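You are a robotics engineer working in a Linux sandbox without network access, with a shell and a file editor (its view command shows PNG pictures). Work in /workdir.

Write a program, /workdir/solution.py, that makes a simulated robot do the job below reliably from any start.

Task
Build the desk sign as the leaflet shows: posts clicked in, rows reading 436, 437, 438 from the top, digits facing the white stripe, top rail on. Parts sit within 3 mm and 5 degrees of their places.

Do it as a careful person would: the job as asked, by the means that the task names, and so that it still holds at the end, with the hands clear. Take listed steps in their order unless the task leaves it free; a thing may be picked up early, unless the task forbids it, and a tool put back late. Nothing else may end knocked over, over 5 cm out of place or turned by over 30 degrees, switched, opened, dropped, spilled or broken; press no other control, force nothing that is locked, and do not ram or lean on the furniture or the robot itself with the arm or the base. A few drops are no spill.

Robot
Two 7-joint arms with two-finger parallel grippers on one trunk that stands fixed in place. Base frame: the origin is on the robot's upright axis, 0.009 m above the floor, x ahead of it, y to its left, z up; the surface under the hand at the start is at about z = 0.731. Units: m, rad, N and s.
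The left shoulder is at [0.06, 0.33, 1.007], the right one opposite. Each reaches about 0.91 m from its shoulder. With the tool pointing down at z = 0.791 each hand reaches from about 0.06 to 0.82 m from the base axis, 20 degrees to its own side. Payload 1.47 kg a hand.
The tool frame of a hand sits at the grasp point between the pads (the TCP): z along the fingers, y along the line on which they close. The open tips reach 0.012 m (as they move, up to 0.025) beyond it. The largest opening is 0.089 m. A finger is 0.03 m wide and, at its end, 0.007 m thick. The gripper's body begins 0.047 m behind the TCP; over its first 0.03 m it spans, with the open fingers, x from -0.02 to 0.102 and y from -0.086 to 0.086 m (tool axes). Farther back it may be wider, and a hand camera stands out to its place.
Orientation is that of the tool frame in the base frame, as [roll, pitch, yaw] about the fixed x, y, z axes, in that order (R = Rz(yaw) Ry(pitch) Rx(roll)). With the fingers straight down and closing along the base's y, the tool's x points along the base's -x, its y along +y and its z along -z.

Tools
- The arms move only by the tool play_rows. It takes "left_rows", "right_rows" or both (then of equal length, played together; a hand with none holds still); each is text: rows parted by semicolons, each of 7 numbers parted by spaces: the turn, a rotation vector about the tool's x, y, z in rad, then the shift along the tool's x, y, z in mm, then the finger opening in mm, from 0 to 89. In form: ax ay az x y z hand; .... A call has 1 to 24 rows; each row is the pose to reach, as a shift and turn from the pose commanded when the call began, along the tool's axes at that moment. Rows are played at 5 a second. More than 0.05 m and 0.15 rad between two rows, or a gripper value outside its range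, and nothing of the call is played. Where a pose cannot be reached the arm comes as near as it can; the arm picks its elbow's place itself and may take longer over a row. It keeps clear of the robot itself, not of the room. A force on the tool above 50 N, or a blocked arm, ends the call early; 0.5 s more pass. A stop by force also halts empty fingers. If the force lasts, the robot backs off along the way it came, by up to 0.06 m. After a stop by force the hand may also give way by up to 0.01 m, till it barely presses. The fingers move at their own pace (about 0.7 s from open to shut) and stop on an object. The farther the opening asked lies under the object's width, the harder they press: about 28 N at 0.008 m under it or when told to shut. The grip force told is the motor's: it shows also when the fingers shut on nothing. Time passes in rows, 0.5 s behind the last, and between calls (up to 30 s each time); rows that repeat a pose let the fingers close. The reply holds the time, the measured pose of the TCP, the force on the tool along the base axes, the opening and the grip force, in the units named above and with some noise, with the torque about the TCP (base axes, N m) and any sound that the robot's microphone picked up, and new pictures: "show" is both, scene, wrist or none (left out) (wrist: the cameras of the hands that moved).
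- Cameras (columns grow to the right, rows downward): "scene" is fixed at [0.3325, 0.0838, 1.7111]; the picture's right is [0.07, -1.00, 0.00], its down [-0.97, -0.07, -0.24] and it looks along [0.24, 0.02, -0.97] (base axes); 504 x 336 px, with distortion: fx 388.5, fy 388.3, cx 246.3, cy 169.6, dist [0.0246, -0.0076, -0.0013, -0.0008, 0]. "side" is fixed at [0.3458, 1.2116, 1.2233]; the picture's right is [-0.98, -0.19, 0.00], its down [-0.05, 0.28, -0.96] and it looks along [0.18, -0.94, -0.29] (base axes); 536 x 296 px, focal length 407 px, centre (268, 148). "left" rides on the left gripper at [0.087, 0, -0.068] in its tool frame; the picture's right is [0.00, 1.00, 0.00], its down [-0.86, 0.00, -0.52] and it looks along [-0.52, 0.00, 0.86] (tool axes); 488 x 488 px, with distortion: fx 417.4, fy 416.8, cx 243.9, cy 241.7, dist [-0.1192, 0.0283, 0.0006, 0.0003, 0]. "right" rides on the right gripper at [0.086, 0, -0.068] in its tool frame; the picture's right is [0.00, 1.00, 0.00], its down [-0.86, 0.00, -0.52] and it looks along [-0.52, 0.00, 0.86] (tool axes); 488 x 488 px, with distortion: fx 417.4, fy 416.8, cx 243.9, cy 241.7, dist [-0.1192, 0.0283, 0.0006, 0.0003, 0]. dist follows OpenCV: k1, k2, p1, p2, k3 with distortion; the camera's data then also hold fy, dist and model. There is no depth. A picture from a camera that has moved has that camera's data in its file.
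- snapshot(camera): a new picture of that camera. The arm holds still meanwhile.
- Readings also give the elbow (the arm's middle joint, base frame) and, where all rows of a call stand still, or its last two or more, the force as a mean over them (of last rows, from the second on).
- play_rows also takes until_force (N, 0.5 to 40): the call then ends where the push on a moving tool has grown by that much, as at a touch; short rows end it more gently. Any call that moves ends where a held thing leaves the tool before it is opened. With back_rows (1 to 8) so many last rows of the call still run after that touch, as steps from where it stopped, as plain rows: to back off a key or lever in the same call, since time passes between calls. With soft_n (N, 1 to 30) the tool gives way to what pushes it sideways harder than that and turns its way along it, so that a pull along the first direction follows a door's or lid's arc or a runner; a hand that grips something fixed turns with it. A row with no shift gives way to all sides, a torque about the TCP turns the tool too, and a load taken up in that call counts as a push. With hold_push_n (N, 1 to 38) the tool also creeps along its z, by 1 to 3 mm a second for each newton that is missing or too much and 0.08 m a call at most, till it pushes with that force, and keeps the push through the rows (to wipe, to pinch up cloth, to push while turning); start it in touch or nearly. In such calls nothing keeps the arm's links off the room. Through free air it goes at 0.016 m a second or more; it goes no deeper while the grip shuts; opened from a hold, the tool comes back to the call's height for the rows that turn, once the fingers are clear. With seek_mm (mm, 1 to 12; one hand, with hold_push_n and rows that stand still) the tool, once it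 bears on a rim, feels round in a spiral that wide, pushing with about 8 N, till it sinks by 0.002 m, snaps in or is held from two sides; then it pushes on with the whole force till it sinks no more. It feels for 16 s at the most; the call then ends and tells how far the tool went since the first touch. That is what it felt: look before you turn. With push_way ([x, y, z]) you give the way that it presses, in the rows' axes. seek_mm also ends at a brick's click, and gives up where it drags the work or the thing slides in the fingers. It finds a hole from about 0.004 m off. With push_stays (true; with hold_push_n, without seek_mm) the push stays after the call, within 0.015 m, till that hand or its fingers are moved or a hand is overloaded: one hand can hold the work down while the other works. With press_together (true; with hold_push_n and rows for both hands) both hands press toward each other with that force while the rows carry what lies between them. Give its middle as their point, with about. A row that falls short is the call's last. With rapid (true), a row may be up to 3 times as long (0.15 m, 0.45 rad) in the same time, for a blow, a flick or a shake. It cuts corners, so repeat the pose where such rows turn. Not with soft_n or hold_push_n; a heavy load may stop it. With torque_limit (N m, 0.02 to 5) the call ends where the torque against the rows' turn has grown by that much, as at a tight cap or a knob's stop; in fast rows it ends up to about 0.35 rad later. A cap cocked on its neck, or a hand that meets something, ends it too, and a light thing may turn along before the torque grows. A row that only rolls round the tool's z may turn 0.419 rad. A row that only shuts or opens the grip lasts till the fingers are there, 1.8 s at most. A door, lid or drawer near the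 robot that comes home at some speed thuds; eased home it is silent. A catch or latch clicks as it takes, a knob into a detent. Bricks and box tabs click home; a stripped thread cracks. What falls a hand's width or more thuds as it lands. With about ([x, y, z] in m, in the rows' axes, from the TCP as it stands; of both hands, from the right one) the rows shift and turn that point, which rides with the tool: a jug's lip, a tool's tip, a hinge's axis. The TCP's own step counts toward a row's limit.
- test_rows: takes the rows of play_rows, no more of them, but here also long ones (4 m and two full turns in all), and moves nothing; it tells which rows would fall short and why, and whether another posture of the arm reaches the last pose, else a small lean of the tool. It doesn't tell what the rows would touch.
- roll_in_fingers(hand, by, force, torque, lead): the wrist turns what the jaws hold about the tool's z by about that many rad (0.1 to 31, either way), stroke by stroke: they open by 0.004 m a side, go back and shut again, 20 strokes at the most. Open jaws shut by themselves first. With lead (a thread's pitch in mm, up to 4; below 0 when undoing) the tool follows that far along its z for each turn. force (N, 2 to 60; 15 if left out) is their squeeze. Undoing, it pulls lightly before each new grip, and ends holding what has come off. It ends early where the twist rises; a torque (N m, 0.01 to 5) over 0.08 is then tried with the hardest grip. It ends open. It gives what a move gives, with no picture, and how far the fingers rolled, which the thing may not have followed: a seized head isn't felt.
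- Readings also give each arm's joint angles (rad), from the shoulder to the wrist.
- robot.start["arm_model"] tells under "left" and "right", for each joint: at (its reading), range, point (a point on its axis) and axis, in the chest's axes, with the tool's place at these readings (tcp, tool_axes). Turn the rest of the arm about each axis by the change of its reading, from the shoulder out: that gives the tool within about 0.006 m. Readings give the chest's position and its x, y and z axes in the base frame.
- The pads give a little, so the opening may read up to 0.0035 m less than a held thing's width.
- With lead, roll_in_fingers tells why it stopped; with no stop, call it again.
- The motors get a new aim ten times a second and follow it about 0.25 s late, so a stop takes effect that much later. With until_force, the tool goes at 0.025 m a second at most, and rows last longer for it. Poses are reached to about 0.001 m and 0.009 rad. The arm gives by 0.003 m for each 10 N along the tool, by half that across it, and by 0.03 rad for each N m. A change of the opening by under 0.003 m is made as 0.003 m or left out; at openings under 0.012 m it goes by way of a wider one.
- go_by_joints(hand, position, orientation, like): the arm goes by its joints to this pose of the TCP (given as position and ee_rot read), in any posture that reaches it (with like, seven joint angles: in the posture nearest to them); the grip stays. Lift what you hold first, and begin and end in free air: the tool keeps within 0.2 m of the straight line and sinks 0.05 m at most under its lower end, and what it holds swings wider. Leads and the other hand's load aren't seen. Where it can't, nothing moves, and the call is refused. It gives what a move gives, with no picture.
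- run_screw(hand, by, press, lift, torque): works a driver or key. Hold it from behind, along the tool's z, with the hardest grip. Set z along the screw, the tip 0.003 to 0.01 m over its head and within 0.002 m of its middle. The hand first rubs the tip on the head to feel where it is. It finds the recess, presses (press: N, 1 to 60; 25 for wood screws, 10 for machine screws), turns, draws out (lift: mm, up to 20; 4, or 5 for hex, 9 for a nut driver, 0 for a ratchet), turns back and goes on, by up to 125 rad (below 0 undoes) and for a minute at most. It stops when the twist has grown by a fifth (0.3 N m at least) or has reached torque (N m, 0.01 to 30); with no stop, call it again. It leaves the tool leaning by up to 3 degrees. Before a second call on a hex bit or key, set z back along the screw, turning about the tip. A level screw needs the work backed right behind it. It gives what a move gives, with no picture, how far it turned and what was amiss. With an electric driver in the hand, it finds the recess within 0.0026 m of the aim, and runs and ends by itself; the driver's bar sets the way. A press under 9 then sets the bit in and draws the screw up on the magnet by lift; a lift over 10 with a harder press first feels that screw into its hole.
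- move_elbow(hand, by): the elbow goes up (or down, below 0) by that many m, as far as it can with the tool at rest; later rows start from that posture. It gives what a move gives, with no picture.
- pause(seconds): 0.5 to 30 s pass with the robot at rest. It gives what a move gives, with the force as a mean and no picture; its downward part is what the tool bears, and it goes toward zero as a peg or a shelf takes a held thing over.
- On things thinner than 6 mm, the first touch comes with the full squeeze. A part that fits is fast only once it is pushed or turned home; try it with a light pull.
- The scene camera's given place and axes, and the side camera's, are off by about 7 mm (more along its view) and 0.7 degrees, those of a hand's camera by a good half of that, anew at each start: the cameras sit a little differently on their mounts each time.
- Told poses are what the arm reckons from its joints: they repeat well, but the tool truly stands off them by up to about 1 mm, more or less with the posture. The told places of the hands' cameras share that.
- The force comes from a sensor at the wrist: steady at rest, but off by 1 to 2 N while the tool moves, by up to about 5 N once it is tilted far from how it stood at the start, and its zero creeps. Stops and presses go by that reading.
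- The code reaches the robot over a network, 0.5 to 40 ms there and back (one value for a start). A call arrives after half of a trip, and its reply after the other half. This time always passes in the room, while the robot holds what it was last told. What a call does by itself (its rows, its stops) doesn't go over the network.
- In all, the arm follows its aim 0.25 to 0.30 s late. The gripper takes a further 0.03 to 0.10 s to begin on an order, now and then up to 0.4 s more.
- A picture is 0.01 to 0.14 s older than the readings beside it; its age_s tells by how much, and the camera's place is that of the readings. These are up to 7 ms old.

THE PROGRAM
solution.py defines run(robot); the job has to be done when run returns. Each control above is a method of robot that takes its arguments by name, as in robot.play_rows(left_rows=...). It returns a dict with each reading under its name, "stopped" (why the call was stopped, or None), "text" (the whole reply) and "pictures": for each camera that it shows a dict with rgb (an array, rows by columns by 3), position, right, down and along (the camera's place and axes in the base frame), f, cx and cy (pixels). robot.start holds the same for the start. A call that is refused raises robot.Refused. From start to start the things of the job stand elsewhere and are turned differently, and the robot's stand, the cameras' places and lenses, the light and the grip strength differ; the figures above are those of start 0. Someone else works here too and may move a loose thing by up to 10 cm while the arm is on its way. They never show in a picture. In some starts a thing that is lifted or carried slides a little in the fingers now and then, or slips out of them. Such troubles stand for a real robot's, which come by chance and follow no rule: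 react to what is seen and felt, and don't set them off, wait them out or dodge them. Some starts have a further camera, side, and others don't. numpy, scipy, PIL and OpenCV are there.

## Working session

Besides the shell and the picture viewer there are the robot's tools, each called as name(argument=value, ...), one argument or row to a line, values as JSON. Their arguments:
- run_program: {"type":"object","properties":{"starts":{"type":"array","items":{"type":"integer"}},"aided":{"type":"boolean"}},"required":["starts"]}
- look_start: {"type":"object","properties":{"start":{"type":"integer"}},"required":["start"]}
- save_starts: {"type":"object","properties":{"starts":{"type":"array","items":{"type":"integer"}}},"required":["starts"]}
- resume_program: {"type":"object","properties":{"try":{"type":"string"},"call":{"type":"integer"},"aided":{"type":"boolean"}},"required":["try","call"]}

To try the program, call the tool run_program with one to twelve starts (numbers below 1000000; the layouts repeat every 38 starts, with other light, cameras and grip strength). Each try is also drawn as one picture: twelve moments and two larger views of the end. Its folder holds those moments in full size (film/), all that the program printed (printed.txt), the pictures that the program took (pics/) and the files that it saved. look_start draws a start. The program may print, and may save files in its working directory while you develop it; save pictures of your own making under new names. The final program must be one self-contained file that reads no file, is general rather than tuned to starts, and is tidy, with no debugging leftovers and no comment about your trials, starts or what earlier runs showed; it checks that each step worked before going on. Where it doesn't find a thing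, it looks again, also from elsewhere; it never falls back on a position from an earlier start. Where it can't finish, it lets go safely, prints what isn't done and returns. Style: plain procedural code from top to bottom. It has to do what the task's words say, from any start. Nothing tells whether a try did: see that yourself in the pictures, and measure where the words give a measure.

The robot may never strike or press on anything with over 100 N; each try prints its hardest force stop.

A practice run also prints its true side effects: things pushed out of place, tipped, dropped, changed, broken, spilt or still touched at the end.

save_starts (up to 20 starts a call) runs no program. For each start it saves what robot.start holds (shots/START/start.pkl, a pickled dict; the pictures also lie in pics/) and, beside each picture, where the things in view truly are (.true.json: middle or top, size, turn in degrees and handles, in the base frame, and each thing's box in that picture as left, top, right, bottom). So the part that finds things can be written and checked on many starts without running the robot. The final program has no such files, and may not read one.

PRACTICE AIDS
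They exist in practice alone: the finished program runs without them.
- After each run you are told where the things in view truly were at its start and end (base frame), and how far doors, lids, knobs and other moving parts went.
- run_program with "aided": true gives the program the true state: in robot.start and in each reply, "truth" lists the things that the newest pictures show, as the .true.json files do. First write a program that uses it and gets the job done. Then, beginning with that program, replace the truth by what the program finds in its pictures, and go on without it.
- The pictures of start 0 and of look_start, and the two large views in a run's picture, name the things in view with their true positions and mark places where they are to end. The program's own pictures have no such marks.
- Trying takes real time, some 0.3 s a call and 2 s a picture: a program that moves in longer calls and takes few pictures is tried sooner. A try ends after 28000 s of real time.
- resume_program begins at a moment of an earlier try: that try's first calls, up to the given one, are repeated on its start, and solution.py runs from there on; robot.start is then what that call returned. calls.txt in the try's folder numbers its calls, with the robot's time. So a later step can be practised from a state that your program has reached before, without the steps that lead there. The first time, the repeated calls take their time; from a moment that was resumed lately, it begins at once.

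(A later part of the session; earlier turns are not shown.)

```bash
cd /workdir && cat src/e_fit.py src/f_search.py
```

```text
# ---------------------------------------------------------------- fitting outlines to pictures

def outline(view, edges, pose):
    """Base-frame points, pixels, outward picture normals and tints of a shape's edge samples."""
    points, vectors = apply(pose, edges[:, 0]), edges[:, 1:5] @ pose[:3, :3].T
    pixels = project(view, points)
    tangent = project(view, points + MM * vectors[:, 0]) - pixels
    normals = unit(tangent)[:, ::-1] * [1, -1]
    normals *= np.where(((project(view, points + MM * vectors[:, 3]) - pixels) * normals).sum(1) < 0, -1, 1)[:, None]
    facing = np.einsum("nkj,nj->nk", vectors[:, 1:3], unit(view.pose[:3, 3] - points))
    crease = (facing.min(1) > 0) & (length(vectors[:, 1] - vectors[:, 2]) > 0.1)
    usable = (facing.max(1) > 0.1) & inside(view, pixels) & (length(tangent) > 0.2)
    return points, pixels, normals, edges[:, 5] * ~crease[:, None], usable


def find_edges(view, pixels, normals, tints, sigma):
    """Offset along each normal of the likeliest picture edge, and how strong that edge is (0 to 1)."""
    reach = int(2.5 * np.max(sigma)) + 3
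    steps = np.arange(-reach, reach + 1)
    across = pixels[:, None] + steps[:, None] * normals[:, None]
    profile = np.mean([sample(view.image, across + k * normals[:, None, ::-1] * [1, -1]) for k in (-1.5, 0, 1.5)], 0)
    inner, outer = profile[:, :-2], profile[:, 2:]
    slope = length(inner - outer)
    before, peak, after = slope[:, :-2], slope[:, 1:-1], slope[:, 2:]
    offsets = steps[2:-2] + (0.5 * (before - after) / np.minimum(before - 2 * peak + after, -1e-6)).clip(-0.5, 0.5)
    contrast = peak / (length(inner + outer)[:, 1:-1] / 2 + 30)
    step = np.log((profile[:, :-4] + 10) / (profile[:, 4:] + 10))
    right_way = (step * tints[:, None]).sum(-1) > -0.01
    strength = contrast ** 2 / (contrast ** 2 + 0.04 ** 2) * (peak >= before) * (peak > after) * right_way
    index = np.arange(len(pixels)), (strength * np.exp(-0.5 * (offsets / np.reshape(sigma, (-1, 1))) ** 2)).argmax(1)
    return offsets[index], strength[index]


def spread(shift, angle):
    """Information matrix of a twist that is known to within these mm and degrees."""
    return np.diag(np.r_[np.broadcast_to(shift, 3) * MM, np.radians(np.broadcast_to(angle, 3))] ** -2.0)


def fit(views, part=None, pose=None, information=spread(1, 1), start=4.0, calibrate=False):
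    """Moves the foot, the board, one loose part and the cameras till the outlines lie on the pictures' edges.

    The part starts from the pose, which is trusted as far as the information says. With calibrate, the foot and
    the board move as one, and their height, the kit's scale and the cameras' mounts are found too. Nothing is
    stored: for each of the three the result tells its pose and how many of its edge samples were seen and found.
    """
    foot, board, loose, growth, first_mount, first_view = 0, 0 if calibrate else 1, 2, 3, 4, 6       # rows of the state
    origins = np.array([now.foot, now.board, now.foot if part is None else pose])
    bodies = [(now.shapes["foot"], now.foot, foot), (now.shapes["board"], now.board, board)]
    bodies += [(other.shape, other.pose, foot) for other in now.parts if other.seated and other is not part]
    bodies += [] if part is None else [(part.shape, pose, loose)]
    level = spread(20, (0.05, 0.05, 5)) if calibrate else spread((1.5, 1.5, 0.05), (0.02, 0.02, 0.6))
    mount = spread(3.5, 0.4) if calibrate else spread(0.01, 0.001)
    priors = [level, level, information, np.eye(6) / (0.05 if calibrate else 1e-5) ** 2, mount, mount] + [spread(0.5, 0.1)] * len(views)
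    mean, state = np.zeros((2, len(priors), 6))
    mean[first_mount:first_view] = [-difference(now.mount[hand], np.eye(4)) * calibrate for hand in HANDS]
    state[first_view:] = [difference(view.pose, view.told @ now.mount[view.name]) for view in views]
    scene, visible = scene_boxes(part, table=False), {}
    schedule = [*np.geomspace(start, 0.8, 3 + int(3 * np.log(start / 0.8))), 0.8, 0.8]
    for round_, blur in enumerate(schedule):
        mounts = {hand: nudged(now.mount[hand], state[first_mount + k]) for k, hand in enumerate(HANDS)}
        poses = nudged(origins, state[:growth])
        solids = scene if part is None else joined([scene, placed(poses[loose], part.shape.boxes)])
        normal = block_diag(*priors)
        right = normal @ (mean - state).ravel()
        found, seen = np.zeros((2, len(origins)))
        for v, view in enumerate(views):
            view.pose = nudged(view.told @ mounts[view.name], state[first_view + v])
            eye, axes = view.pose[:3, 3], view.pose[:3, :3]
            for b, (shape, own, row) in enumerate(bodies):
                moved = poses[row] @ np.linalg.inv(origins[row]) @ own @ np.diag([*np.full(3, 1 + state[growth, 0]), 1])
                points, pixels, normals, tints, usable = outline(view, shape.edges, moved)
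                if round_ in (0, len(schedule) - 3):
                    unmoved = points if row == loose else apply(own, shape.edges[:, 0])
                    visible[v, b] = ~(hidden(eye, unmoved, solids, -0.0003) | hidden(eye, unmoved, view.arms, 0.001))
                keep = usable & visible[v, b]
                if not keep.any():
                    continue
                points, pixels, normals = points[keep], pixels[keep], normals[keep]
                nearness = np.maximum(1, 0.2 / length(points - eye))
                sigma, levers = blur * nearness, points - poses[row, :3, 3]
                offsets, strength = find_edges(view, pixels, normals, tints[keep], sigma)
                gradient = np.stack([((project(view, points + 1e-4 * axis) - pixels) * normals).sum(1) / 1e-4 for axis in np.eye(3)], 1)
                slopes = np.zeros((len(points), *state.shape))
                slopes[:, row] = np.c_[gradient, np.cross(levers, gradient)]
                slopes[:, growth, 0] = (gradient * levers).sum(1)
                slopes[:, first_view + v] = -np.c_[gradient, np.cross(points - eye, gradient)]
                slopes[:, first_mount + HANDS.index(view.name)] = (slopes[:, first_view + v].reshape(-1, 2, 3) @ axes).reshape(-1, 6)
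                slopes = slopes.reshape(len(points), -1)
                weights = strength / (1 + (offsets / sigma) ** 2) ** 2 / sigma ** 2
                normal += slopes.T @ (slopes * weights[:, None])
                right += slopes.T @ (weights * offsets)
                found[row] += (strength * (np.abs(offsets) < 1.3 * nearness)).sum()
                seen[row] += len(points)
        state += np.linalg.solve(normal, right).reshape(state.shape)
    fitted = [SimpleNamespace(pose=pose, seen=count, share=hits / max(count, 20), merit=(hits - 0.35 * count) / len(views))
              for pose, hits, count in zip(nudged(origins, state[:growth]), found, seen)]
    return SimpleNamespace(foot=fitted[foot], board=fitted[board], part=fitted[loose], scale=now.scale * (1 + state[growth, 0]), mounts=mounts)


# ---------------------------------------------------------------- searching pictures for a shape

def sight_lines(view):
    """Base-frame directions of the picture's blocks of two by two pixels."""
    height, width = view.image.shape[:2]
    pixels = np.mgrid[:height:2, :width:2][::-1].transpose(1, 2, 0) + 0.5
    matrix = np.array([[view.focal[0], 0, view.centre[0]], [0, view.focal[1], view.centre[1]], [0, 0, 1]])
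    flat = cv2.undistortPoints(pixels.reshape(-1, 1, 2), matrix, np.array(view.lens, float))[:, 0]
    return (unit(np.c_[flat, np.ones(len(flat))]) @ view.pose[:3, :3].T).reshape(*pixels.shape[:2], 3)


def render(view, boxes):
    """For every pixel, the distance to the nearest of the boxes and the number of the face that is met."""
    rays, eye = sight_lines(view), view.pose[:3, 3]
    depth, face = np.full(rays.shape[:2], 9.0), np.zeros(rays.shape[:2])
    for k, (pose, half) in enumerate(zip(*boxes)):
        towards = pose[:3, 3] - eye
        cone = np.sqrt(max(0, 1 - (length(half) / length(towards)) ** 2)) or -1
        near = np.nonzero(rays @ unit(towards) > cone)
        local, origin = rays[near] @ pose[:3, :3] + 1e-12, -towards @ pose[:3, :3]
        low, high = (-half - origin) / local, (half - origin) / local
        entries = np.minimum(low, high)
        enter = entries.max(1)
        hit = (enter > 0) & (enter < np.maximum(low, high).min(1)) & (enter < depth[near])
        near = near[0][hit], near[1][hit]
        depth[near], face[near] = enter[hit], 3 * k + 1 + entries.argmax(1)[hit]
    return [cv2.resize(a, view.image.shape[1::-1], interpolation=cv2.INTER_NEAREST).astype(np.float32) for a in (depth, face)]


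def edge_field(image):
    """Thin picture edges as vectors: the length is the strength, the angle twice that of the normal."""
    smooth = cv2.GaussianBlur(image, (0, 0), 0.7)
    dx, dy = (cv2.Sobel(smooth, cv2.CV_32F, *order) / 4 for order in ((1, 0), (0, 1)))
    field = np.dstack([(dx * dx - dy * dy).sum(2), 2 * (dx * dy).sum(2)])
    slope, angle = np.sqrt(length(field)), np.arctan2(field[..., 1], field[..., 0]) / 2
    pixels = np.mgrid[:slope.shape[0], :slope.shape[1]][::-1].transpose(1, 2, 0)
    step = np.dstack([np.cos(angle), np.sin(angle)])
    ridge = (slope >= sample(slope, pixels + step)) & (slope > sample(slope, pixels - step))
    contrast = slope / (length(smooth) + 30)
    return (unit(field) * (ridge * contrast ** 2 / (contrast ** 2 + 0.04 ** 2))[..., None]).astype(np.float32)


def likeness(view, kind):
    """From -1 to 1, how well each pixel's colour suits a tile (navy) or the rest (neutral and lighter than the mat)."""
    tone = np.log(cv2.GaussianBlur(view.image, (0, 0), 1.0) + 10)
    light = tone.mean(2) - now.mat_light[view.name]
    tone -= now.white[view.name]
    tone -= tone.mean(2, keepdims=True)
    if kind == "tile":
        navy = ((tone @ NAVY - 0.22) / 0.08).clip(-1, 1).astype(np.float32)
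        return np.maximum(navy, cv2.morphologyEx(navy, cv2.MORPH_CLOSE, np.ones((9, 9))) / 2)
    lighter = np.maximum((light - 0.06) / 0.1, np.minimum(-0.3, (light + 0.3) / 0.3))
    return np.minimum((0.13 - length(tone)) / 0.06, lighter).clip(-1, 1) * {"leaflet": 1, "rail": 0.4, "post": 0.1}[kind]


def remember(views):
    """Keeps pictures of the work as it was found, to tell later what is new in a view."""
    now.album = [(view, render(view, joined([scene_boxes(), view.arms]))[0]) for view in views]


def covered(view, groups):
    """The pixels on or next to any of these groups of boxes."""
    return cv2.dilate(render(view, joined(groups))[1], np.ones((5, 5))) > 0


def novelty(view, field, part):
    """For each pixel, from near 0 where its edge belongs to a known thing or was there before, to 1 where it is new."""
    depth, face = render(view, joined([scene_boxes(part), view.arms]))
    square = np.ones((5, 5))
    old = 0.7 * (cv2.dilate(face, square) != cv2.erode(face, square))
    points = view.pose[:3, 3] + cv2.resize(sight_lines(view), depth.shape[::-1]) * cv2.blur(depth, (3, 3))[..., None]
    for earlier, earlier_depth in now.album:
        pixels = project(earlier, points)
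        shown = inside(earlier, pixels) & (np.abs(sample(earlier_depth, pixels) - length(points - earlier.pose[:3, 3])) < 0.005)
        before = cv2.GaussianBlur(edge_field(sample(earlier.image, pixels)), (0, 0), 1.5)
        old = np.maximum(old, 8 * (before * unit(field)).sum(2) * cv2.erode(shown.astype(np.uint8), square))
    return (1 - old.clip(0, 0.85)) * np.where(over_work(points), 1, 0.3)


def over_work(points):
    return (np.abs(apply(np.linalg.inv(now.board), points)[..., :2]) < [0.27, 0.48]).all(-1)


def clues(view, part, anywhere=False):
    """What a search for a part goes by: edges at three blurs, colour, and the depth of known things.

    For a part that may lie anywhere, only new edges count in full. The colour of a grey part counts only then.
    """
    depth = render(view, joined([scene_boxes(part, table=False), view.arms]))[0]
    field, colour = edge_field(view.image), likeness(view, part.kind) * (anywhere or part.kind in ("tile", "leaflet"))
    if anywhere:
        known = [placed(other.pose, other.shape.boxes) for other in now.parts if other is not part and other.pose is not None]
        on_known = covered(view, known + [view.arms])
        field *= (novelty(view, field, part) * np.where(on_known, 0.45, 1) * ~covered(view, [view.arms]))[..., None]
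        colour[on_known] = colour[on_known].clip(-1, 0)
    layers = [np.dstack([cv2.GaussianBlur(field, (0, 0), blur) * 2.5 * blur, cv2.GaussianBlur(colour, (0, 0), blur / 2), depth])
              .astype(np.float32) for blur in (5, 2.5, 1.2)]
    return SimpleNamespace(view=view, layers=layers)


def score(shape, poses, evidence, level, count=60):
    """How well a shape at each of the poses suits the pictures; about 1 at best."""
    if len(poses) > 4000:
        return np.concatenate([score(shape, chunk, evidence, level, count) for chunk in np.array_split(poses, len(poses) // 2000)])
    edges = shape.hull[np.linspace(0, len(shape.hull) - 1, min(count, len(shape.hull))).astype(int)].astype(np.float32)
    poses, (total, looks) = poses.astype(np.float32), np.zeros((2, len(poses)))
    points, ahead = apply(poses, edges[:, 0]), apply(poses, edges[:, 0] + np.float32(MM) * edges[:, 1])
    core = apply(poses, shape.core[:count // 4].astype(np.float32))
    for clue in evidence:
        view, eye = clue.view, clue.view.pose[:3, 3]
        local_eye = ((eye - poses[:, :3, 3])[:, None] @ poses[:, :3, :3])[:, 0]
        rim = np.multiply(*(local_eye @ edges[:, k].T - (edges[:, k] * edges[:, 0]).sum(1) for k in (2, 3))) < 0
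        pixels, distance = project(view, points), length(points - eye)
        dx, dy = np.moveaxis(project(view, ahead) - pixels, -1, 0)
        values, size = sample(clue.layers[level], pixels), dx * dx + dy * dy + 1e-9
        agree = ((values[..., 0] * (dy * dy - dx * dx) - 2 * values[..., 1] * dx * dy) / size).clip(-0.2, 0.9)
        weight = rim * np.sqrt(size) * distance
        shown = inside(view, pixels) & (distance < values[..., 3] + 0.004)
        weight *= shown / (weight.sum(1, keepdims=True) + 1e-9)
        total += (weight * (agree - 0.2)).sum(1)
        pixels = project(view, core)
        values = sample(clue.layers[level], pixels)
        shown = inside(view, pixels) & (length(core - eye) < values[..., 3] + 0.006)
        total += (shape.colour_weights[:count // 4] * values[..., 2] * shown).mean(1)
        looks += np.maximum(shown.mean(1), weight.sum(1))
    return total / (looks + 1)


def climb(shape, seeds, evidence, wobble, keep=150, first=0):
    """Improves the best seeds by ever smaller random changes; wobble turns six normal numbers into a twist."""
    random = np.random.default_rng(0)
    poses = seeds[np.argsort(-score(shape, seeds, evidence, first, 56))[:keep]]
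    for level, size, count in ((0, 1.0, 90), (1, 0.5, 140), (2, 0.25, 200))[first:]:
        values = score(shape, poses, evidence, level, count)
        for _ in range(8):
            twists = size * random.normal(size=(8, len(poses), 6)) * (random.random((8, len(poses), 6)) < 0.5)
            children = wobble(poses, twists)
            gains = score(shape, children.reshape(-1, 4, 4), evidence, level, count).reshape(8, -1)
            better = gains.max(0) > values
            poses[better], values[better] = children[gains.argmax(0), np.arange(len(poses))][better], gains.max(0)[better]
        order = np.argsort(-values)[:max(6, len(poses) // 3)]
        poses, values = poses[order], values[order]
    return poses, values


def about_own_axes(shift, angle, centre=(0, 0, 0)):
    """A wobble for climb, of these mm and degrees along and about the shape's own axes."""
    sizes = np.r_[np.broadcast_to(shift, 3) * MM, np.radians(np.broadcast_to(angle, 3))]
    return lambda poses, twists: poses @ nudged(frame(centre), twists * sizes) @ frame(np.negative(centre))


def along_edges(points, along, roll):
    """Poses with their y axes along the given directions, rolled about them from where their x axes are level."""
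    flat = unit(np.cross(along, Z + 1e-6))
    return frame(points, np.stack([flat, along, np.cross(flat, along)], -1)) @ turn(Y, roll)


def edge_pieces(part, evidence, near):
    """Short straight pieces in space, over the work or near a point, that lie on edges in all pictures; the best first."""
    random, pieces = np.random.default_rng(1), []
    reach = length(part.shape.hull[:, 0] - part.shape.middle).max()
    pairs = list(itertools.permutations(evidence, 2))
    for pair in pairs:
        eye, layer, count = pair[0].view.pose[:3, 3], cv2.resize(pair[0].layers[2], None, fx=0.5, fy=0.5), 200000 // len(pairs)
        interest = (length(layer[..., :2]).clip(0, 0.8) ** 3 * cv2.dilate(layer[..., 2] + 1.05, np.ones((5, 5))) ** 2).ravel().astype(float)
        rays = sight_lines(pair[0].view).reshape(-1, 3)[random.choice(interest.size, count, p=interest / interest.sum())]
        points = eye + rays * ((now.table + 0.19 * random.random(count) ** 1.7 - eye[2]) / np.minimum(rays[:, 2], -0.1))[:, None]
        points, planes = points[over_work(points) if near is None else length(points - near) < reach + 0.015], []
        for clue in pair:
            view = clue.view
            column, row = project(view, points).round().clip(0, np.subtract(view.image.shape[1::-1], 1)).astype(int).T
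            angle = np.arctan2(*clue.layers[1][row, column, 1::-1].T) / 2
            planes.append(np.cross(points - view.pose[:3, 3], np.c_[-np.sin(angle), np.cos(angle)] @ view.pose[:3, :2].T))
        level = random.random((len(points), 1)) < 0.3
        pieces.append(along_edges(points, unit(np.cross(planes[0], np.where(level, Z, planes[1]))), 0))
    piece = make_shape([centred((1, 1, 1))], [edge(-300 * reach * Y, 300 * reach * Y, (-X, X), Z, ANY, 1)], colour_weight=0.1)
    pieces = np.concatenate(pieces)
    pieces = pieces[np.argsort(-score(piece, pieces, evidence, 1, 5))[:10000]]
    return pieces[np.sort(np.unique(pieces[:, :3, 3] // 0.005, axis=0, return_index=True)[1])]


def edge_seeds(part, evidence, near, count=50000):
    """Poses of a part that put one of its edges on one of the likeliest pieces, and in which it about rests on something."""
    random, pieces, hull = np.random.default_rng(1), edge_pieces(part, evidence, near)[:1500], part.shape.hull
    roll = 90 * random.integers(4, size=count) + random.normal(size=count) * random.choice([1, 30], count)
    edges = frame(hull[:, 0], np.stack([hull[:, 2], hull[:, 1], np.cross(hull[:, 2], hull[:, 1])], -1))
    edges = np.linalg.inv(np.concatenate([edges, edges @ turn(X, 180)]))
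    seeds = pieces[(len(pieces) * random.random(count) ** 2).astype(int)] @ turn(Y, roll) @ edges[random.integers(len(edges), size=count)]
    seeds = seeds[(seeds[:, 2, :3] @ hull[::7, 0].T).min(1) + seeds[:, 2, 3] > now.table - 0.008]
    seeds = seeds[np.argsort(-score(part.shape, seeds, evidence, 1, 56))[:6000]]
    return seeds[np.argsort(np.abs(clearance(placed(seeds, part.shape.boxes), scene_boxes(part), 0.02)) > 0.008, kind="stable")[:400]]


def distinct(shape, poses, count):
    """The first poses that differ from one another by more than the shape's own symmetry."""
    kept = []
    for pose in poses:
        twists = difference(pose @ shape.same, np.array(kept)[:, None]) if kept else np.ones((1, 6))
        if (length(twists * [1, 1, 1, 0.03, 0.03, 0.03]) > 0.004).all():
            kept.append(pose)
    return np.array(kept[:count])


def tipped(shape, pose):
    """The pose turned about the shape's top and about its middle: till its most nearly upright axis is upright, and to and fro."""
    k = np.abs(pose[2, :3]).argmax()
    up = np.eye(3)[k] * np.sign(pose[2, k])
    turns = np.vstack([np.cross(up, pose[2, :3]), *(angle * np.delete(np.eye(3), k, 0) for angle in (-0.18, 0.18))])
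    top = shape.middle + up * np.ptp(shape.hull[:, 0, k]) / 2
    return [*(pose @ frame(top, spin(turns)) @ frame(-top)), pose @ frame(shape.middle, spin(turns[0])) @ frame(-shape.middle)]


def best_fit(part, candidates, views):
    """Fits the part from each candidate pose: (merit, share of its outline that was found, pose), the best first.

    A pose loses merit where the part would hover or sink into something.
    """
    results = []
    body = [boxes[:3] for boxes in part.shape.boxes]            # a post without its peg and tenon
    for candidate in candidates:
        fitted = fit(views, part, candidate, spread(5, 8), 2.5).part
        gaps = [clearance(placed(fitted.pose, boxes), scene_boxes(part))[0] for boxes in (body, part.shape.boxes)]
        results.append((fitted.merit - 4000 * max(0, -gaps[0] - 0.002, gaps[1] - 0.003), fitted.share, fitted.pose))
    return sorted(results, key=lambda result: -result[0])


def check_racks(views):
    """Tiles that were knocked lean in their slots; notes that for those in view."""
    for tile in now.parts:
        if tile.kind == "tile" and tile.pose is not None and not tile.seated and tile is not now.held:
            pivot = frame(-0.016 * now.scale * Z)
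            leans = [fit(views, tile, pose, spread(1, 2), 1.5).part for pose in tile.pose @ pivot @ turn(Y, [0, -12, 12]) @ np.linalg.inv(pivot)]
            best = max(leans, key=lambda fitted: fitted.merit)
            if best.share > 0.6 and best.merit > leans[0].merit + 5:
                tile.pose = best.pose


def search(part, views, near=None, hunches=()):
    """Likely poses of a part that may lie anywhere on the work, or else near a point, as best_fit gives them."""
    evidence, shape = [clues(view, part, True) for view in views], part.shape
    wobble = about_own_axes(*shape.wobble, shape.middle)
    poses = climb(shape, edge_seeds(part, evidence, near), evidence, wobble, 400, 1)[0]
    results = best_fit(part, [*hunches, *distinct(shape, poses, 8)], views)
    for _ in range(2):
        best = results[0][2]
        variants = [climb(shape, np.array([pose] * 6), evidence, wobble, first=2)[0][0] for pose in best @ shape.alike[1:]]
        results = sorted(results + best_fit(part, tipped(shape, best) + variants, views), key=lambda result: -result[0])
    return results
```

```bash
cd /workdir && cat src/g_find.py src/h_read.py src/i_plan.py
```

```text
# ---------------------------------------------------------------- finding the work

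def foot_picture(pitch, scale):
    """The brightness pattern of the foot's top: dark, with the white stripe and the four sockets."""
    x, y = np.mgrid[36:-36:-pitch / 4, 108:-108:-pitch / 4] / scale - pitch / 8
    picture = np.where((np.abs(x) < 29) & (np.abs(y) < 95), 0, 0.15)
    picture[(np.abs(x + 22.3) < 3.2) & (np.abs(y) < 88)] = 1
    picture[(np.abs(x) < 6) & (np.abs(np.abs(np.abs(y) - 50) - 25) < 5)] = -0.6
    return cv2.resize(picture.astype(np.float32), None, fx=0.25, fy=0.25, interpolation=cv2.INTER_AREA)


def spot_foot(view):
    """The best match of the foot in one picture: how good it is (up to 1), its pose and its scale, at a guessed height."""
    pitch, best = 2.0, (-1, None, None)
    grid = np.mgrid[330:-330:-pitch, 450:-450:-pitch].transpose(1, 2, 0) * MM
    tone = np.log(view.image.mean(2) + 25)
    detail = lambda image: cv2.GaussianBlur(image, (0, 0), 0.8) - cv2.GaussianBlur(image, (0, 0), 5)
    templates = {scale: detail(foot_picture(pitch, scale)) for scale in np.arange(0.86, 1.17, 0.04)}
    for yaw in np.arange(-36, 37, 1.5):
        plane = frame([0.62, 0.05, now.table + 0.03]) @ turn(Z, yaw)
        pixels = project(view, apply(plane, np.dstack([grid, 0 * grid[..., 0]])))
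        from_above = (detail(sample(tone, pixels)) * inside(view, pixels)).astype(np.float32)
        energy = cv2.boxFilter(from_above ** 2, -1, templates[0.86].shape[::-1], anchor=(0, 0), normalize=False)
        for scale, template in templates.items():
            match = cv2.matchTemplate(from_above, template, cv2.TM_CCORR)
            match /= np.sqrt((template ** 2).sum() * (energy[:match.shape[0], :match.shape[1]] + 3))
            _, value, _, (column, row) = cv2.minMaxLoc(match)
            if value > best[0]:
                best = value, plane @ frame([*(grid[row, column] + (pitch / 2 - np.array([36, 108])) * MM), 0]), scale
    return best


def guess_foot(views):
    """The foot's pose and scale from where the sight lines to it meet; each view's camera is shifted to agree."""
    eyes = np.array([view.pose[:3, 3] for view in views])
    spots = np.array([view.spot[1] for view in views])
    rays = unit(spots[:, :3, 3] - eyes)
    across = np.eye(3) - rays[:, :, None] * rays[:, None]
    weights = length(spots[:, :3, 3] - eyes)[:, None, None] ** -2
    level = 0.3 * np.outer(Z, Z)
    centre = np.linalg.solve((weights * across).sum(0) + level, (weights * across @ eyes[..., None]).sum(0)[:, 0] + level @ spots[0, :3, 3])
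    for view, shift in zip(views, (across @ (centre - eyes)[..., None])[..., 0]):
        view.pose = frame(shift) @ view.pose
    scales = [view.spot[2] for view in views] * (eyes[:, 2] - centre[2]) / (eyes[:, 2] - spots[:, 2, 3])
    return frame(centre, Rotation.from_matrix(spots[:, :3, :3]).mean().as_matrix()), np.median(scales)


def note_colours(name, views):
    """The stripe gives a camera's white, the mat its measure of brightness."""
    stripe = [(-22.3, y, 0) for y in range(-80, 81, 4)]
    mat = list(itertools.product(range(-150, -40, 10), range(-100, 101, 10), [MAT]))
    tones = [[], []]
    for view in views:
        for found, points in zip(tones, (stripe, mat)):
            pixels = project(view, apply(now.foot, np.array(points) * MM * now.scale))
            found.extend(np.log(sample(view.image, pixels[None])[0] + 10)[inside(view, pixels) & (view.name == name)])
    now.white[name], now.mat_light[name] = np.percentile(tones[0], 70, axis=0), np.median(np.mean(tones[1], 1))


def find_leaflet(leaflet, views):
    """The leaflet leans back behind the board; its lower edge on the table gives its place."""
    leaflet.pose = None
    grid = np.array(list(itertools.product(range(50, 260, 4), range(-160, 161, 40), range(-30, 31, 2))))
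    seeds = on_board(0, 0, TABLE + 1) @ frame(np.c_[grid[:, :2] * MM, np.zeros(len(grid))]) @ turn(Z, grid[:, 2]) @ turn(Y, 30)
    wobble = lambda poses, twists: nudged(poses, twists * [0.003, 0.02, 0, 0, 0, 0.015])
    poses, values = climb(leaflet.shape, seeds, [clues(view, leaflet) for view in views], wobble, 40)
    if values[0] > 0.1:
        leaflet.pose = poses[0]


# ---------------------------------------------------------------- reading the tiles

GLYPHS = {                                              # 20 rows of 16 dots, 1.5 mm apart
    "2": "000007e01ff01ff83e7c3c3c003c0038007800f001f007c00f801f001e003ff83ffc3ffc3ff80000",
    "3": "000007e00ff81ff83e7c3c3c003c007803f803f003f8007c003c383c3c3c3e7c1ff80ff000800000",
    "4": "000000f801f801f803f803f807780f780e781c783c7838787ffe7ffe7ffe00780078007800300000",
    "5": "00001ff81ff83ff83c003c003c003ff03ff83ffc3c3c003c003c003c3c3c3ffc1ff80ff001c00000",
    "6": "000007e00ff01ff81e781c303c003de03ff03ff83e7c3c3c3c3c3c3c1c3c1f7c0ff80ff001c00000",
    "7": "00003ffc3ffc3ffc003c0078007800f000e001e003c003c003800780078007800700070006000000",
    "8": "000007e01ff81ff83c3c3c3c3c3c1c781ff80ff01ff83c3c3c3c3c3c3c3c3c3c1ff80ff003c00000",
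}


def tile_face(digit):
    """The print on a tile: the digit and the line under it."""
    face = np.zeros((24, 24), np.float32)
    face[:20, 4:20] = np.unpackbits(np.frombuffer(bytes.fromhex(GLYPHS[digit]), np.uint8)).reshape(20, 16)
    face[21:23, 3:21] = 0.7
    return cv2.GaussianBlur(face, (0, 0), 0.6).ravel()


def read_face(tile, pose, view):
    """The digit that the front of a tile at this pose shows best, how well (up to 1), and how much of it is in view."""
    z, y = np.mgrid[17.25:-18:-1.5, 17.25:-18:-1.5].reshape(2, -1)
    points = apply(pose, np.c_[np.full(len(z), -TILE[0] / 2), y, z] * MM * now.scale)
    eye = view.pose[:3, 3]
    shown = inside(view, project(view, points)) & ~hidden(eye, points, joined([scene_boxes(tile), view.arms]))
    if shown.mean() < 0.3 or unit(pose[:3, 3] - eye) @ pose[:3, 0] < 0.25:
        return None, 0.0, 0.0
    shifts = np.array(list(itertools.product([0], (-1, 0, 1), (-1, 0, 1)))) * 0.8 * MM @ pose[:3, :3].T
    tones = sample(view.image, project(view, points[shown] + shifts[:, None]))[..., :2].mean(2)
    faces = np.array([tile_face(digit)[shown] for digit in GLYPHS])
    grain = 0.15 * tones.mean() + 3
    tones, faces = tones - tones.mean(1, keepdims=True), faces - faces.mean(1, keepdims=True)
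    match = (unit(faces) @ tones.T / np.sqrt((tones ** 2 + grain ** 2).sum(1))).max(1)
    return list(GLYPHS)[match.argmax()], match.max(), shown.mean()


def orient(tile, views):
    """Turns a tile's frame so that its digit is upright on the front, or else so that a blank side is the back."""
    turns = np.concatenate([tile.shape.same, turn(X, 90) @ tile.shape.same])
    readings = [(*read_face(tile, tile.pose @ turned, view), turned) for turned in turns for view in views]
    digit, match, _, turned = max(readings, key=lambda reading: reading[1])
    if match > 0.7:
        tile.pose, tile.known = tile.pose @ turned, True
        return digit
    _, _, shown, turned = max(readings[:4 * len(views)], key=lambda reading: reading[2])
    if shown > 0.5:
        tile.pose = tile.pose @ turned @ turn(Z, 180)
    return None


# ---------------------------------------------------------------- choosing grasps

PLAY = 0.009            # how much wider than a part the fingers open
STANDOFF = 0.06         # how far a hand comes in and draws back along its fingers
HAND_OVER = 9.0         # the cost of passing a part to the other hand


def finger_room(width):
    """The space that a hand takes at a part: shut on it, open, and drawn back."""
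    wide = hand_boxes(width + PLAY)
    return joined([hand_boxes(width), wide] + [placed(frame(-back * Z), wide) for back in (STANDOFF / 2, STANDOFF)])


def make_grips(span, families):
    """Tool poses in a part's frame, their widths and their costs; span is the box that the pads bear on.

    A family gives the closing axis, points of the part, how far the tips go past them, and a cost for each point.
    """
    span, poses, widths, costs = np.reshape(span, (3, 2)) * MM * now.scale, [], [], []
    for axis, points, depths, extras in families:
        width, closing = span[axis, 1] - span[axis, 0], np.eye(3)[axis]
        facing = frame(rotation=np.transpose([np.roll(closing, -1), closing, np.roll(closing, 1)]))
        pad = np.array(list(itertools.product(range(-11, 12, 2), [0], np.arange(-29.5, 0)))) * MM + tip_depth(width) * Z
        palm = hand_boxes(width + PLAY)
        for (point, extra), depth, flip in itertools.product(zip(points, extras), depths, (0, 180)):
            ring = frame(np.array(point) * MM * now.scale) @ facing @ turn(Y, np.arange(0, 360, 15)) @ turn(Z, flip)
            ring = ring @ frame((depth * MM - tip_depth(width)) * Z)
            touching = apply(ring, pad)
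            area = 2.0 * ((touching > span[:, 0]) & (touching < span[:, 1])).all(-1).sum(1)
            keep = (area > 45) & (clearance(placed(ring, palm), blocks(span / MM)) > 0.002)
            poses, widths, costs = poses + list(ring[keep]), widths + [width] * keep.sum(), costs + list(extra + 200 / area[keep])
    return SimpleNamespace(poses=np.array(poses), widths=np.array(widths), costs=np.array(costs))


def build_grips():
    along_post, along_rail = [(0, 0, z) for z in (110, 90, 65, 40, 12)], [(0, y, 0) for y in range(-75, 76, 25)]
    post = [(axis, along_post, (4, 10), np.arange(5) * 0.2 + 0.3 * axis) for axis in (0, 1)]
    tile = [(0, [(0, 0, 10), (0, 0, -10), (0, 12, 0), (0, -12, 0)], [7], [0] * 4),
            (1, [(0, 0, 13), (0, 0, 0), (0, 0, -13)], (0.7, 2), [1] * 3), (2, [(0, 0, 0)], (0.7, 2), [2])]
    rail = [(axis, along_rail, (-3, 2, 6), np.abs(along_rail)[:, 1] / 30) for axis in (0, 2)]
    now.grips = {"post": make_grips((-8, 8, -7, 7, 0, POST_SHOULDER), post), "tile": make_grips(centred(TILE), tile),
                 "rail": make_grips(centred(RAIL), rail)}


def finger_gaps(poses, widths, obstacles):
    """The least gap between the obstacles and a hand that takes or leaves a part at each pose."""
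    gaps = np.zeros(len(poses))
    for width in np.unique(widths):
        gaps[widths == width] = clearance(placed(poses[widths == width], finger_room(width)), obstacles, 0.012)
    return gaps


def rate(poses, widths, obstacles):
    """For each hand, the cost of taking or leaving a part with the tool at each pose; infinite where it can't."""
    widths, tilt = np.broadcast_to(widths, len(poses)), np.degrees(np.arccos((-poses[:, 2, 2]).clip(-1, 1)))
    gaps, costs = np.zeros(len(poses)), {hand: np.full(len(poses), np.inf) for hand in HANDS}
    gaps[tilt < 100] = finger_gaps(poses[tilt < 100], widths[tilt < 100], obstacles)
    free = np.nonzero(gaps > 0.0004)[0]
    if len(free):
        poses = poses[free]
        crowded = clearance(placed(poses @ frame(-STANDOFF * Z), hand_boxes(0.03)), surroundings()) < 0
        common = (tilt[free] / 45) ** 2 + 0.003 / (gaps[free] + 0.001) + 3 * crowded
        for hand in HANDS:
            angles, room = postures(hand, poses)
            for away in (poses @ frame(-STANDOFF * Z), raised(poses, 0.06)):
                room = np.minimum(room, postures(hand, away, angles)[1])
            possible = (room > 0.15) & (clearance(link_boxes(hand, angles), obstacles) > 0.01)
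            costs[hand][free] = np.where(possible, common + 8 * np.maximum(0, 0.55 - room), np.inf)
    return costs


def place(part):
    return on_foot(*part.place)


def entry(part):
    """How far over its place a part is when it first meets what takes it."""
    heights = {"post": -POST_LOW, "tile": POST_TOP + TILE[2] / 2 - part.place[2], "rail": POST_TOP - POST_SHOULDER}
    return heights[part.kind] * MM * now.scale


def releases(part):
    """The poses in which the part may be let go, and their costs. A tile slides the rest of the way in its grooves."""
    if part.kind == "tile":
        heights = np.maximum(entry(part) - np.array([62, 36, 30, 25, 20]) * MM * now.scale, 0.002)
        return raised(place(part), heights), np.array([0, 1, 1.3, 2, 4])
    return place(part) @ part.shape.same, np.zeros(len(part.shape.same))


def placing_costs(part, grasps, widths):
    """For each hand, the costs of putting the part in its place: a row for each release, a column for each grasp."""
    poses, extras = releases(part)
    costs = rate((poses[:, None] @ grasps).reshape(-1, 4, 4), np.tile(widths, len(poses)), scene_boxes(part))
    return {hand: costs[hand].reshape(len(poses), -1) + extras[:, None] for hand in HANDS}


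def rank_grasps(part, taking):
    """(cost, hand, grasp, width), the best first, from each hand's costs of taking the part by each of its grips.

    A grasp in which the part can't be placed counts with the cost of passing it on to the other hand.
    """
    grips, options = now.grips[part.kind], []
    placing = {hand: costs.min(0) for hand, costs in placing_costs(part, grips.poses, grips.widths).items()}
    taking = {hand: costs + grips.costs + min(part.troubles, 2) * now.random.random(len(costs)) for hand, costs in taking.items()}
    for hand, costs in taking.items():
        options += [(total, hand, k) for k, total in enumerate(costs + placing[hand]) if total < np.inf]
    if not options or min(options)[0] > HAND_OVER:
        for hand, costs in taking.items():
            onward = np.minimum(placing[OTHER[hand]] + grips.costs, 20)
            useful = np.argsort(onward)[:60]
            for k in [k for k in np.argsort(costs)[:40] if costs[k] < np.inf]:
                fits = finger_gaps(grips.poses[useful], grips.widths[useful], placed(grips.poses[k], finger_room(grips.widths[k]))) > 0.003
                options.append((costs[k] + HAND_OVER + onward[useful][fits].min(initial=21), hand, k))
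    return [(total, hand, grips.poses[k], grips.widths[k]) for total, hand, k in sorted(options)]


def picking_costs(part):
    grips = now.grips[part.kind]
    return rate(part.pose @ grips.poses, grips.widths, scene_boxes(part))


def in_the_air(part):
    """Poses of all sorts for a held part in the free air over the mat, and what they cost the hand that holds it."""
    points = apply(now.board, np.array([(-110, y, 170) for y in (-130, -50, 30)] * 1000) * MM)
    poses = frame(points, Rotation.random(len(points), 0).as_matrix()) @ frame(-part.shape.middle)
    costs = air_costs(part, part.hand, poses @ np.linalg.inv(part.in_hand), part.width)
    return poses[costs < np.inf], costs[costs < np.inf]


def air_costs(part, hand, poses, width):
    """As rate, for a hand that is to come from its own side."""
    return rate(poses, width, scene_boxes(part))[hand] + 6 * np.maximum(0, SIDE[hand] * poses[:, 1, 2] + 0.3)
```

```bash
cd /workdir && cat src/j_look.py
```

```text
# ---------------------------------------------------------------- keeping track of the board and the parts

def add_part(kind, pose=None, digit=None):
    part = SimpleNamespace(number=next(now.counter), kind=kind, shape=now.shapes[kind], pose=pose, digit=digit, place=None,
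                           seated=False, strayed=pose is None, known=pose is not None, last=None, troubles=0)
    now.parts.append(part)
    return part


def parts_of(kind):
    return [part for part in now.parts if part.kind == kind]


def stock_board(pose, scale):
    """Sets the board up with a post in each holder and a tile in each slot, till the pictures tell otherwise."""
    now.foot, now.board, now.scale, now.table, now.parts = pose, pose, scale, pose[2, 3] + TABLE * MM * scale, []
    build_shapes()
    for x, y in HOLDERS:
        add_part("post", on_board(x, y, HOLDER_TOP))
    for x, y in SLOTS:
        add_part("tile", on_board(x, y, MAT + TILE[2] / 2))


def shift_work(foot, board):
    """Gives the foot and the board new poses; the parts on each go along."""
    with_foot, with_board = foot @ np.linalg.inv(now.foot), board @ np.linalg.inv(now.board)
    now.foot, now.board = foot, board
    for part in now.parts:
        if part.pose is not None and part is not now.held and part.kind != "leaflet":
            part.pose = (with_foot if part.seated else with_board) @ part.pose


def board_point(x, y, z):
    return on_board(x, y, z)[:3, 3]


def sight_foot():
    """Views of the free hands, from high up, in which the foot was spotted. The scene camera tells where to look first."""
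    for hand in HANDS:
        park(hand)
    match, pose, _ = spot_foot(photo("scene"))
    targets = [pose[:3, 3]] * bool(match > 0.5) + [np.array([0.6, y, now.table]) for y in (0.05, 0.25, -0.15)]
    views = []
    for target, hand in itertools.product(targets, free_hands()):
        view = vantage(hand, target, 20 * SIDE[hand], 25, 0.46)
        park(hand)
        view.spot = spot_foot(view)
        views += [view] * bool(view.spot[0] > 0.6)
        if {view.name for view in views} == set(free_hands()):
            return views
    raise Trouble("the foot of the sign is not to be seen")


def calibrate(views, start):
    result = fit(views, start=start, calibrate=True)
    if result.board.share < 0.5:
        raise Trouble("the board does not fit the pictures")
    now.mount = result.mounts
    stock_board(result.board.pose, result.scale)
    for hand in HANDS:
        note_colours(hand, views)


def read_racks(views):
    """Reads the digits of the tiles in the racks; a slot that shows none is taken for empty."""
    for tile in parts_of("tile"):
        digit, match, _ = max((read_face(tile, tile.pose, view) for view in views), key=lambda reading: reading[1])
        tile.digit = digit if match > 0.7 else None
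    now.parts = [part for part in now.parts if part.kind != "tile" or part.digit]


def survey():
    """Measures the board, the kit's scale and the cameras' mounts, reads the tiles and finds the leaflet."""
    far = sight_foot()
    stock_board(*guess_foot(far))
    calibrate(far, 4)
    find_leaflet(add_part("leaflet"), far)
    near, racks = [], []
    for hand in HANDS:
        side = SIDE[hand]
        for point, bearing, slope, distance in (((-10, 60 * side, 0), 120, 15, 0.27), ((-20, 0, 0), -60, 30, 0.24), ((-20, 30 * side, 0), 35, 50, 0.25)):
            near.append(vantage(hand, board_point(*point), bearing * side, slope, distance))
            near[-1].spot = spot_foot(near[-1])
        racks.append(vantage(hand, board_point(-85, 200 * side, 0), 0, 52, 0.25))
        racks.append(vantage(hand, board_point(-90, 130 * side, MAT), 60 * side, 25, 0.4))
        park(hand)
    spotted = far + [view for view in near if view.spot[0] > 0.6]
    for view in spotted:
        view.pose = view.told @ now.mount[view.name]
    stock_board(*guess_foot(spotted))
    calibrate(spotted, 4)
    for view in racks:
        view.pose = view.told @ now.mount[view.name]
    calibrate(spotted + racks, 3)
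    read_racks(racks)
    find_leaflet(add_part("leaflet"), far + racks[1::2])
    build_grips()
    return far + racks[1::2]


def adopt(result):
    """Takes the poses of the foot and the board from a fit, as far as it found their outlines."""
    shift_work(*(fitted.pose if fitted.share > 0.5 and fitted.seen > 60 else pose
                 for fitted, pose in ((result.foot, now.foot), (result.board, now.board))))


def track(views):
    """Follows small shifts of the foot and the board. A foot that is not found has been moved, alone or with the board."""
    result = max((fit(views, start=start) for start in (6, 2)), key=lambda result: result.foot.merit + result.board.merit)
    adopt(result)
    if result.foot.share > 0.5 or result.foot.seen < 150:
        return
    views = sight_foot()
    foot = guess_foot(views)[0]
    foot[2, 3] = now.foot[2, 3]
    results = []
    for board in (foot @ np.linalg.inv(now.foot) @ now.board, now.board):
        shift_work(foot, board)
        results.append(fit(views))
    adopt(max(results, key=lambda result: result.board.share))
    raise Trouble("the foot has been moved")


def look(target, bearing, slope, distance, must_see=None):
    """A view of the target by the nearer free hand, or else by the other; the bearing counts toward that hand's side."""
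    hands = sorted(free_hands(), key=lambda hand: -SIDE[hand] * target[1])
    for hand in hands:
        try:
            if OTHER[hand] in hands:
                park(OTHER[hand])
            return vantage(hand, target, bearing * SIDE[hand], slope, distance, must_see)
        except Trouble:
            if hand == hands[-1]:
                raise


def look_closely(part, pose):
    """Two near views of where a part may be."""
    target, points = apply(pose, part.shape.middle), apply(pose, part.shape.core)
    distance = 0.2 if part.kind == "tile" else 0.24
    views = [look(target, bearing, 35, distance, points) for bearing in (-10, 75)]
    track(views)
    return views


def front_views(part):
    views = [look(on_foot(0, part.place[1], 60)[:3, 3], bearing, 55, 0.25) for bearing in (40, -10)]
    track(views)
    return views


def confirm(part, pose):
    """Looks closely at a likely pose and keeps what is found there, if it is the part."""
    views = look_closely(part, pose)
    jitter = about_own_axes(3, 4, part.shape.middle)
    seeds = jitter(np.repeat(pose @ part.shape.alike, 500, 0), now.random.normal(size=(500 * len(part.shape.alike), 6)))
    merit, share, pose = search(part, views, seeds)[0]
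    if share < 0.55 or merit < 15:
        return False
    part.pose, part.known = pose, False
    if part.kind == "tile" and orient(part, views) not in (None, part.digit):
        add_part("tile", part.pose)
        part.pose = None
    return part.pose is not None


def seen_in_place(part, views):
    """Whether the views show the part in its sockets, grooves or pegs; if so, its pose is set."""
    part.pose = None
    track(views)
    if part.kind == "tile":
        poses = raised(place(part), np.arange(0, entry(part) - 0.01, 0.002))
        readings = [(*read_face(part, pose, view), pose) for pose in poses for view in views]
        digit, match, _, pose = max(readings, key=lambda reading: reading[1])
        found = digit == part.digit and match > 0.7
    else:
        sizes = (0.4, 0.4, 2), (2, 2, 1)
        seeds = about_own_axes(*sizes)(raised(place(part), entry(part) / 4)[None], now.random.normal(size=(600, 6)))
        pose = climb(part.shape, seeds, [clues(view, part) for view in views], about_own_axes(*sizes), 30, 1)[0][0]
        fitted = fit(views, part, pose, spread((1, 1, 4), 3), 2).part
        pose, offset = fitted.pose, difference(fitted.pose, place(part))
        found = fitted.share > 0.5 and length(offset[:2]) < 0.002 and offset[2] < entry(part)
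    part.pose = pose if found else None
    return found


def find(part, views=()):
    """Looks for a part: in the views at hand, in its place and where it was last, then all over the work."""
    if part.last is not None and length((part.last - place(part)[:3, 3])[:2]) < 0.03 and seen_in_place(part, front_views(part)):
        return
    below = None if part.last is None else np.append(part.last[:2], board_point(0, 0, MAT)[2])
    tours = [[(below, 0, 25, 0.36), (below, 85, 20, 0.36)]] * (below is not None)
    tours += [[(board_point(-80, y, MAT), bearing, 25, 0.4) for y in (170, -170) for bearing in (0, 70)],
              [(board_point(60, y, MAT), bearing, 12, 0.38) for y in (130, -130) for bearing in (30, 100)],
              [(board_point(x, y, MAT), 40, 30, 0.42) for x, y in ((-50, 330), (-190, 120), (-190, -120), (-50, -330))]]
    for tour in [None] * bool(views) + tours:
        if tour:
            views = [look(*sight) for sight in tour]
            track(views)
        likely = [pose for merit, share, pose in search(part, views) if merit > 0]
        if any(confirm(part, pose) for pose in likely[:1] + [pose for pose in likely if length((pose - likely[0])[:3, 3]) > 0.03][:1]):
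            return
    part.troubles += 4
    raise Trouble("it is not to be seen")


def fit_in_hand(part, pose, pad, views):
    """Fits a held part from a pose; it may shift along the pads and turn on them, and little else."""
    axes = pad[:3, :3].T
    to_pad = np.block([[axes, axes @ np.cross(np.eye(3), pad[:3, 3] - pose[:3, 3]).T], [np.zeros((3, 3)), axes]])
    return fit(views, part, pose, to_pad.T @ spread((2, 0.7, 2), (0.7, 2, 0.7)) @ to_pad, 2)


def measure(part, views):
    """Finds how the held part sits in the fingers, where it may have slid, and how the foot stands to it."""
    track(views)
    pad, expected = tool(part.hand) @ frame((tip_depth(part.width) - 0.008) * Z), part.pose
    slide = lambda poses, twists: pad @ nudged(np.eye(4), twists * [0.0025, 0.0004, 0.0025, 0.006, 0.04, 0.006]) @ np.linalg.inv(pad) @ poses
    twists = now.random.normal(size=(12000, 6)) * [6 if part.kind == "rail" else 3, 0, 5, 0, 4, 0] * now.random.random((12000, 1)) ** 0.3
    evidence, results = [clues(view, part) for view in views], [fit_in_hand(part, expected, pad, views)]
    for variant in expected @ part.shape.alike[:None if part.strayed and part.kind == "post" else 1]:
        likely = distinct(part.shape, climb(part.shape, slide(variant, twists), evidence, slide, 60, 1)[0], 3)
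        results += [fit_in_hand(part, pose, pad, views) for pose in likely]
    best = max(results, key=lambda result: result.part.merit).part.pose
    lengthwise = frame(np.outer((-5, -2.5, 2.5, 5), MM * (Y if part.kind == "rail" else Z)))
    results += [fit_in_hand(part, pose, pad, views) for pose in best @ lengthwise]
    result = max(results, key=lambda result: result.part.merit + (result is results[0]))
    adopt(result)
    if result.part.share < 0.4:
        raise Trouble("it can't be made out in the fingers")
    part.pose = result.part.pose
    if part.kind == "tile" and not part.known:
        orient(part, views)
    part.in_hand = np.linalg.inv(tool(part.hand)) @ part.pose
```

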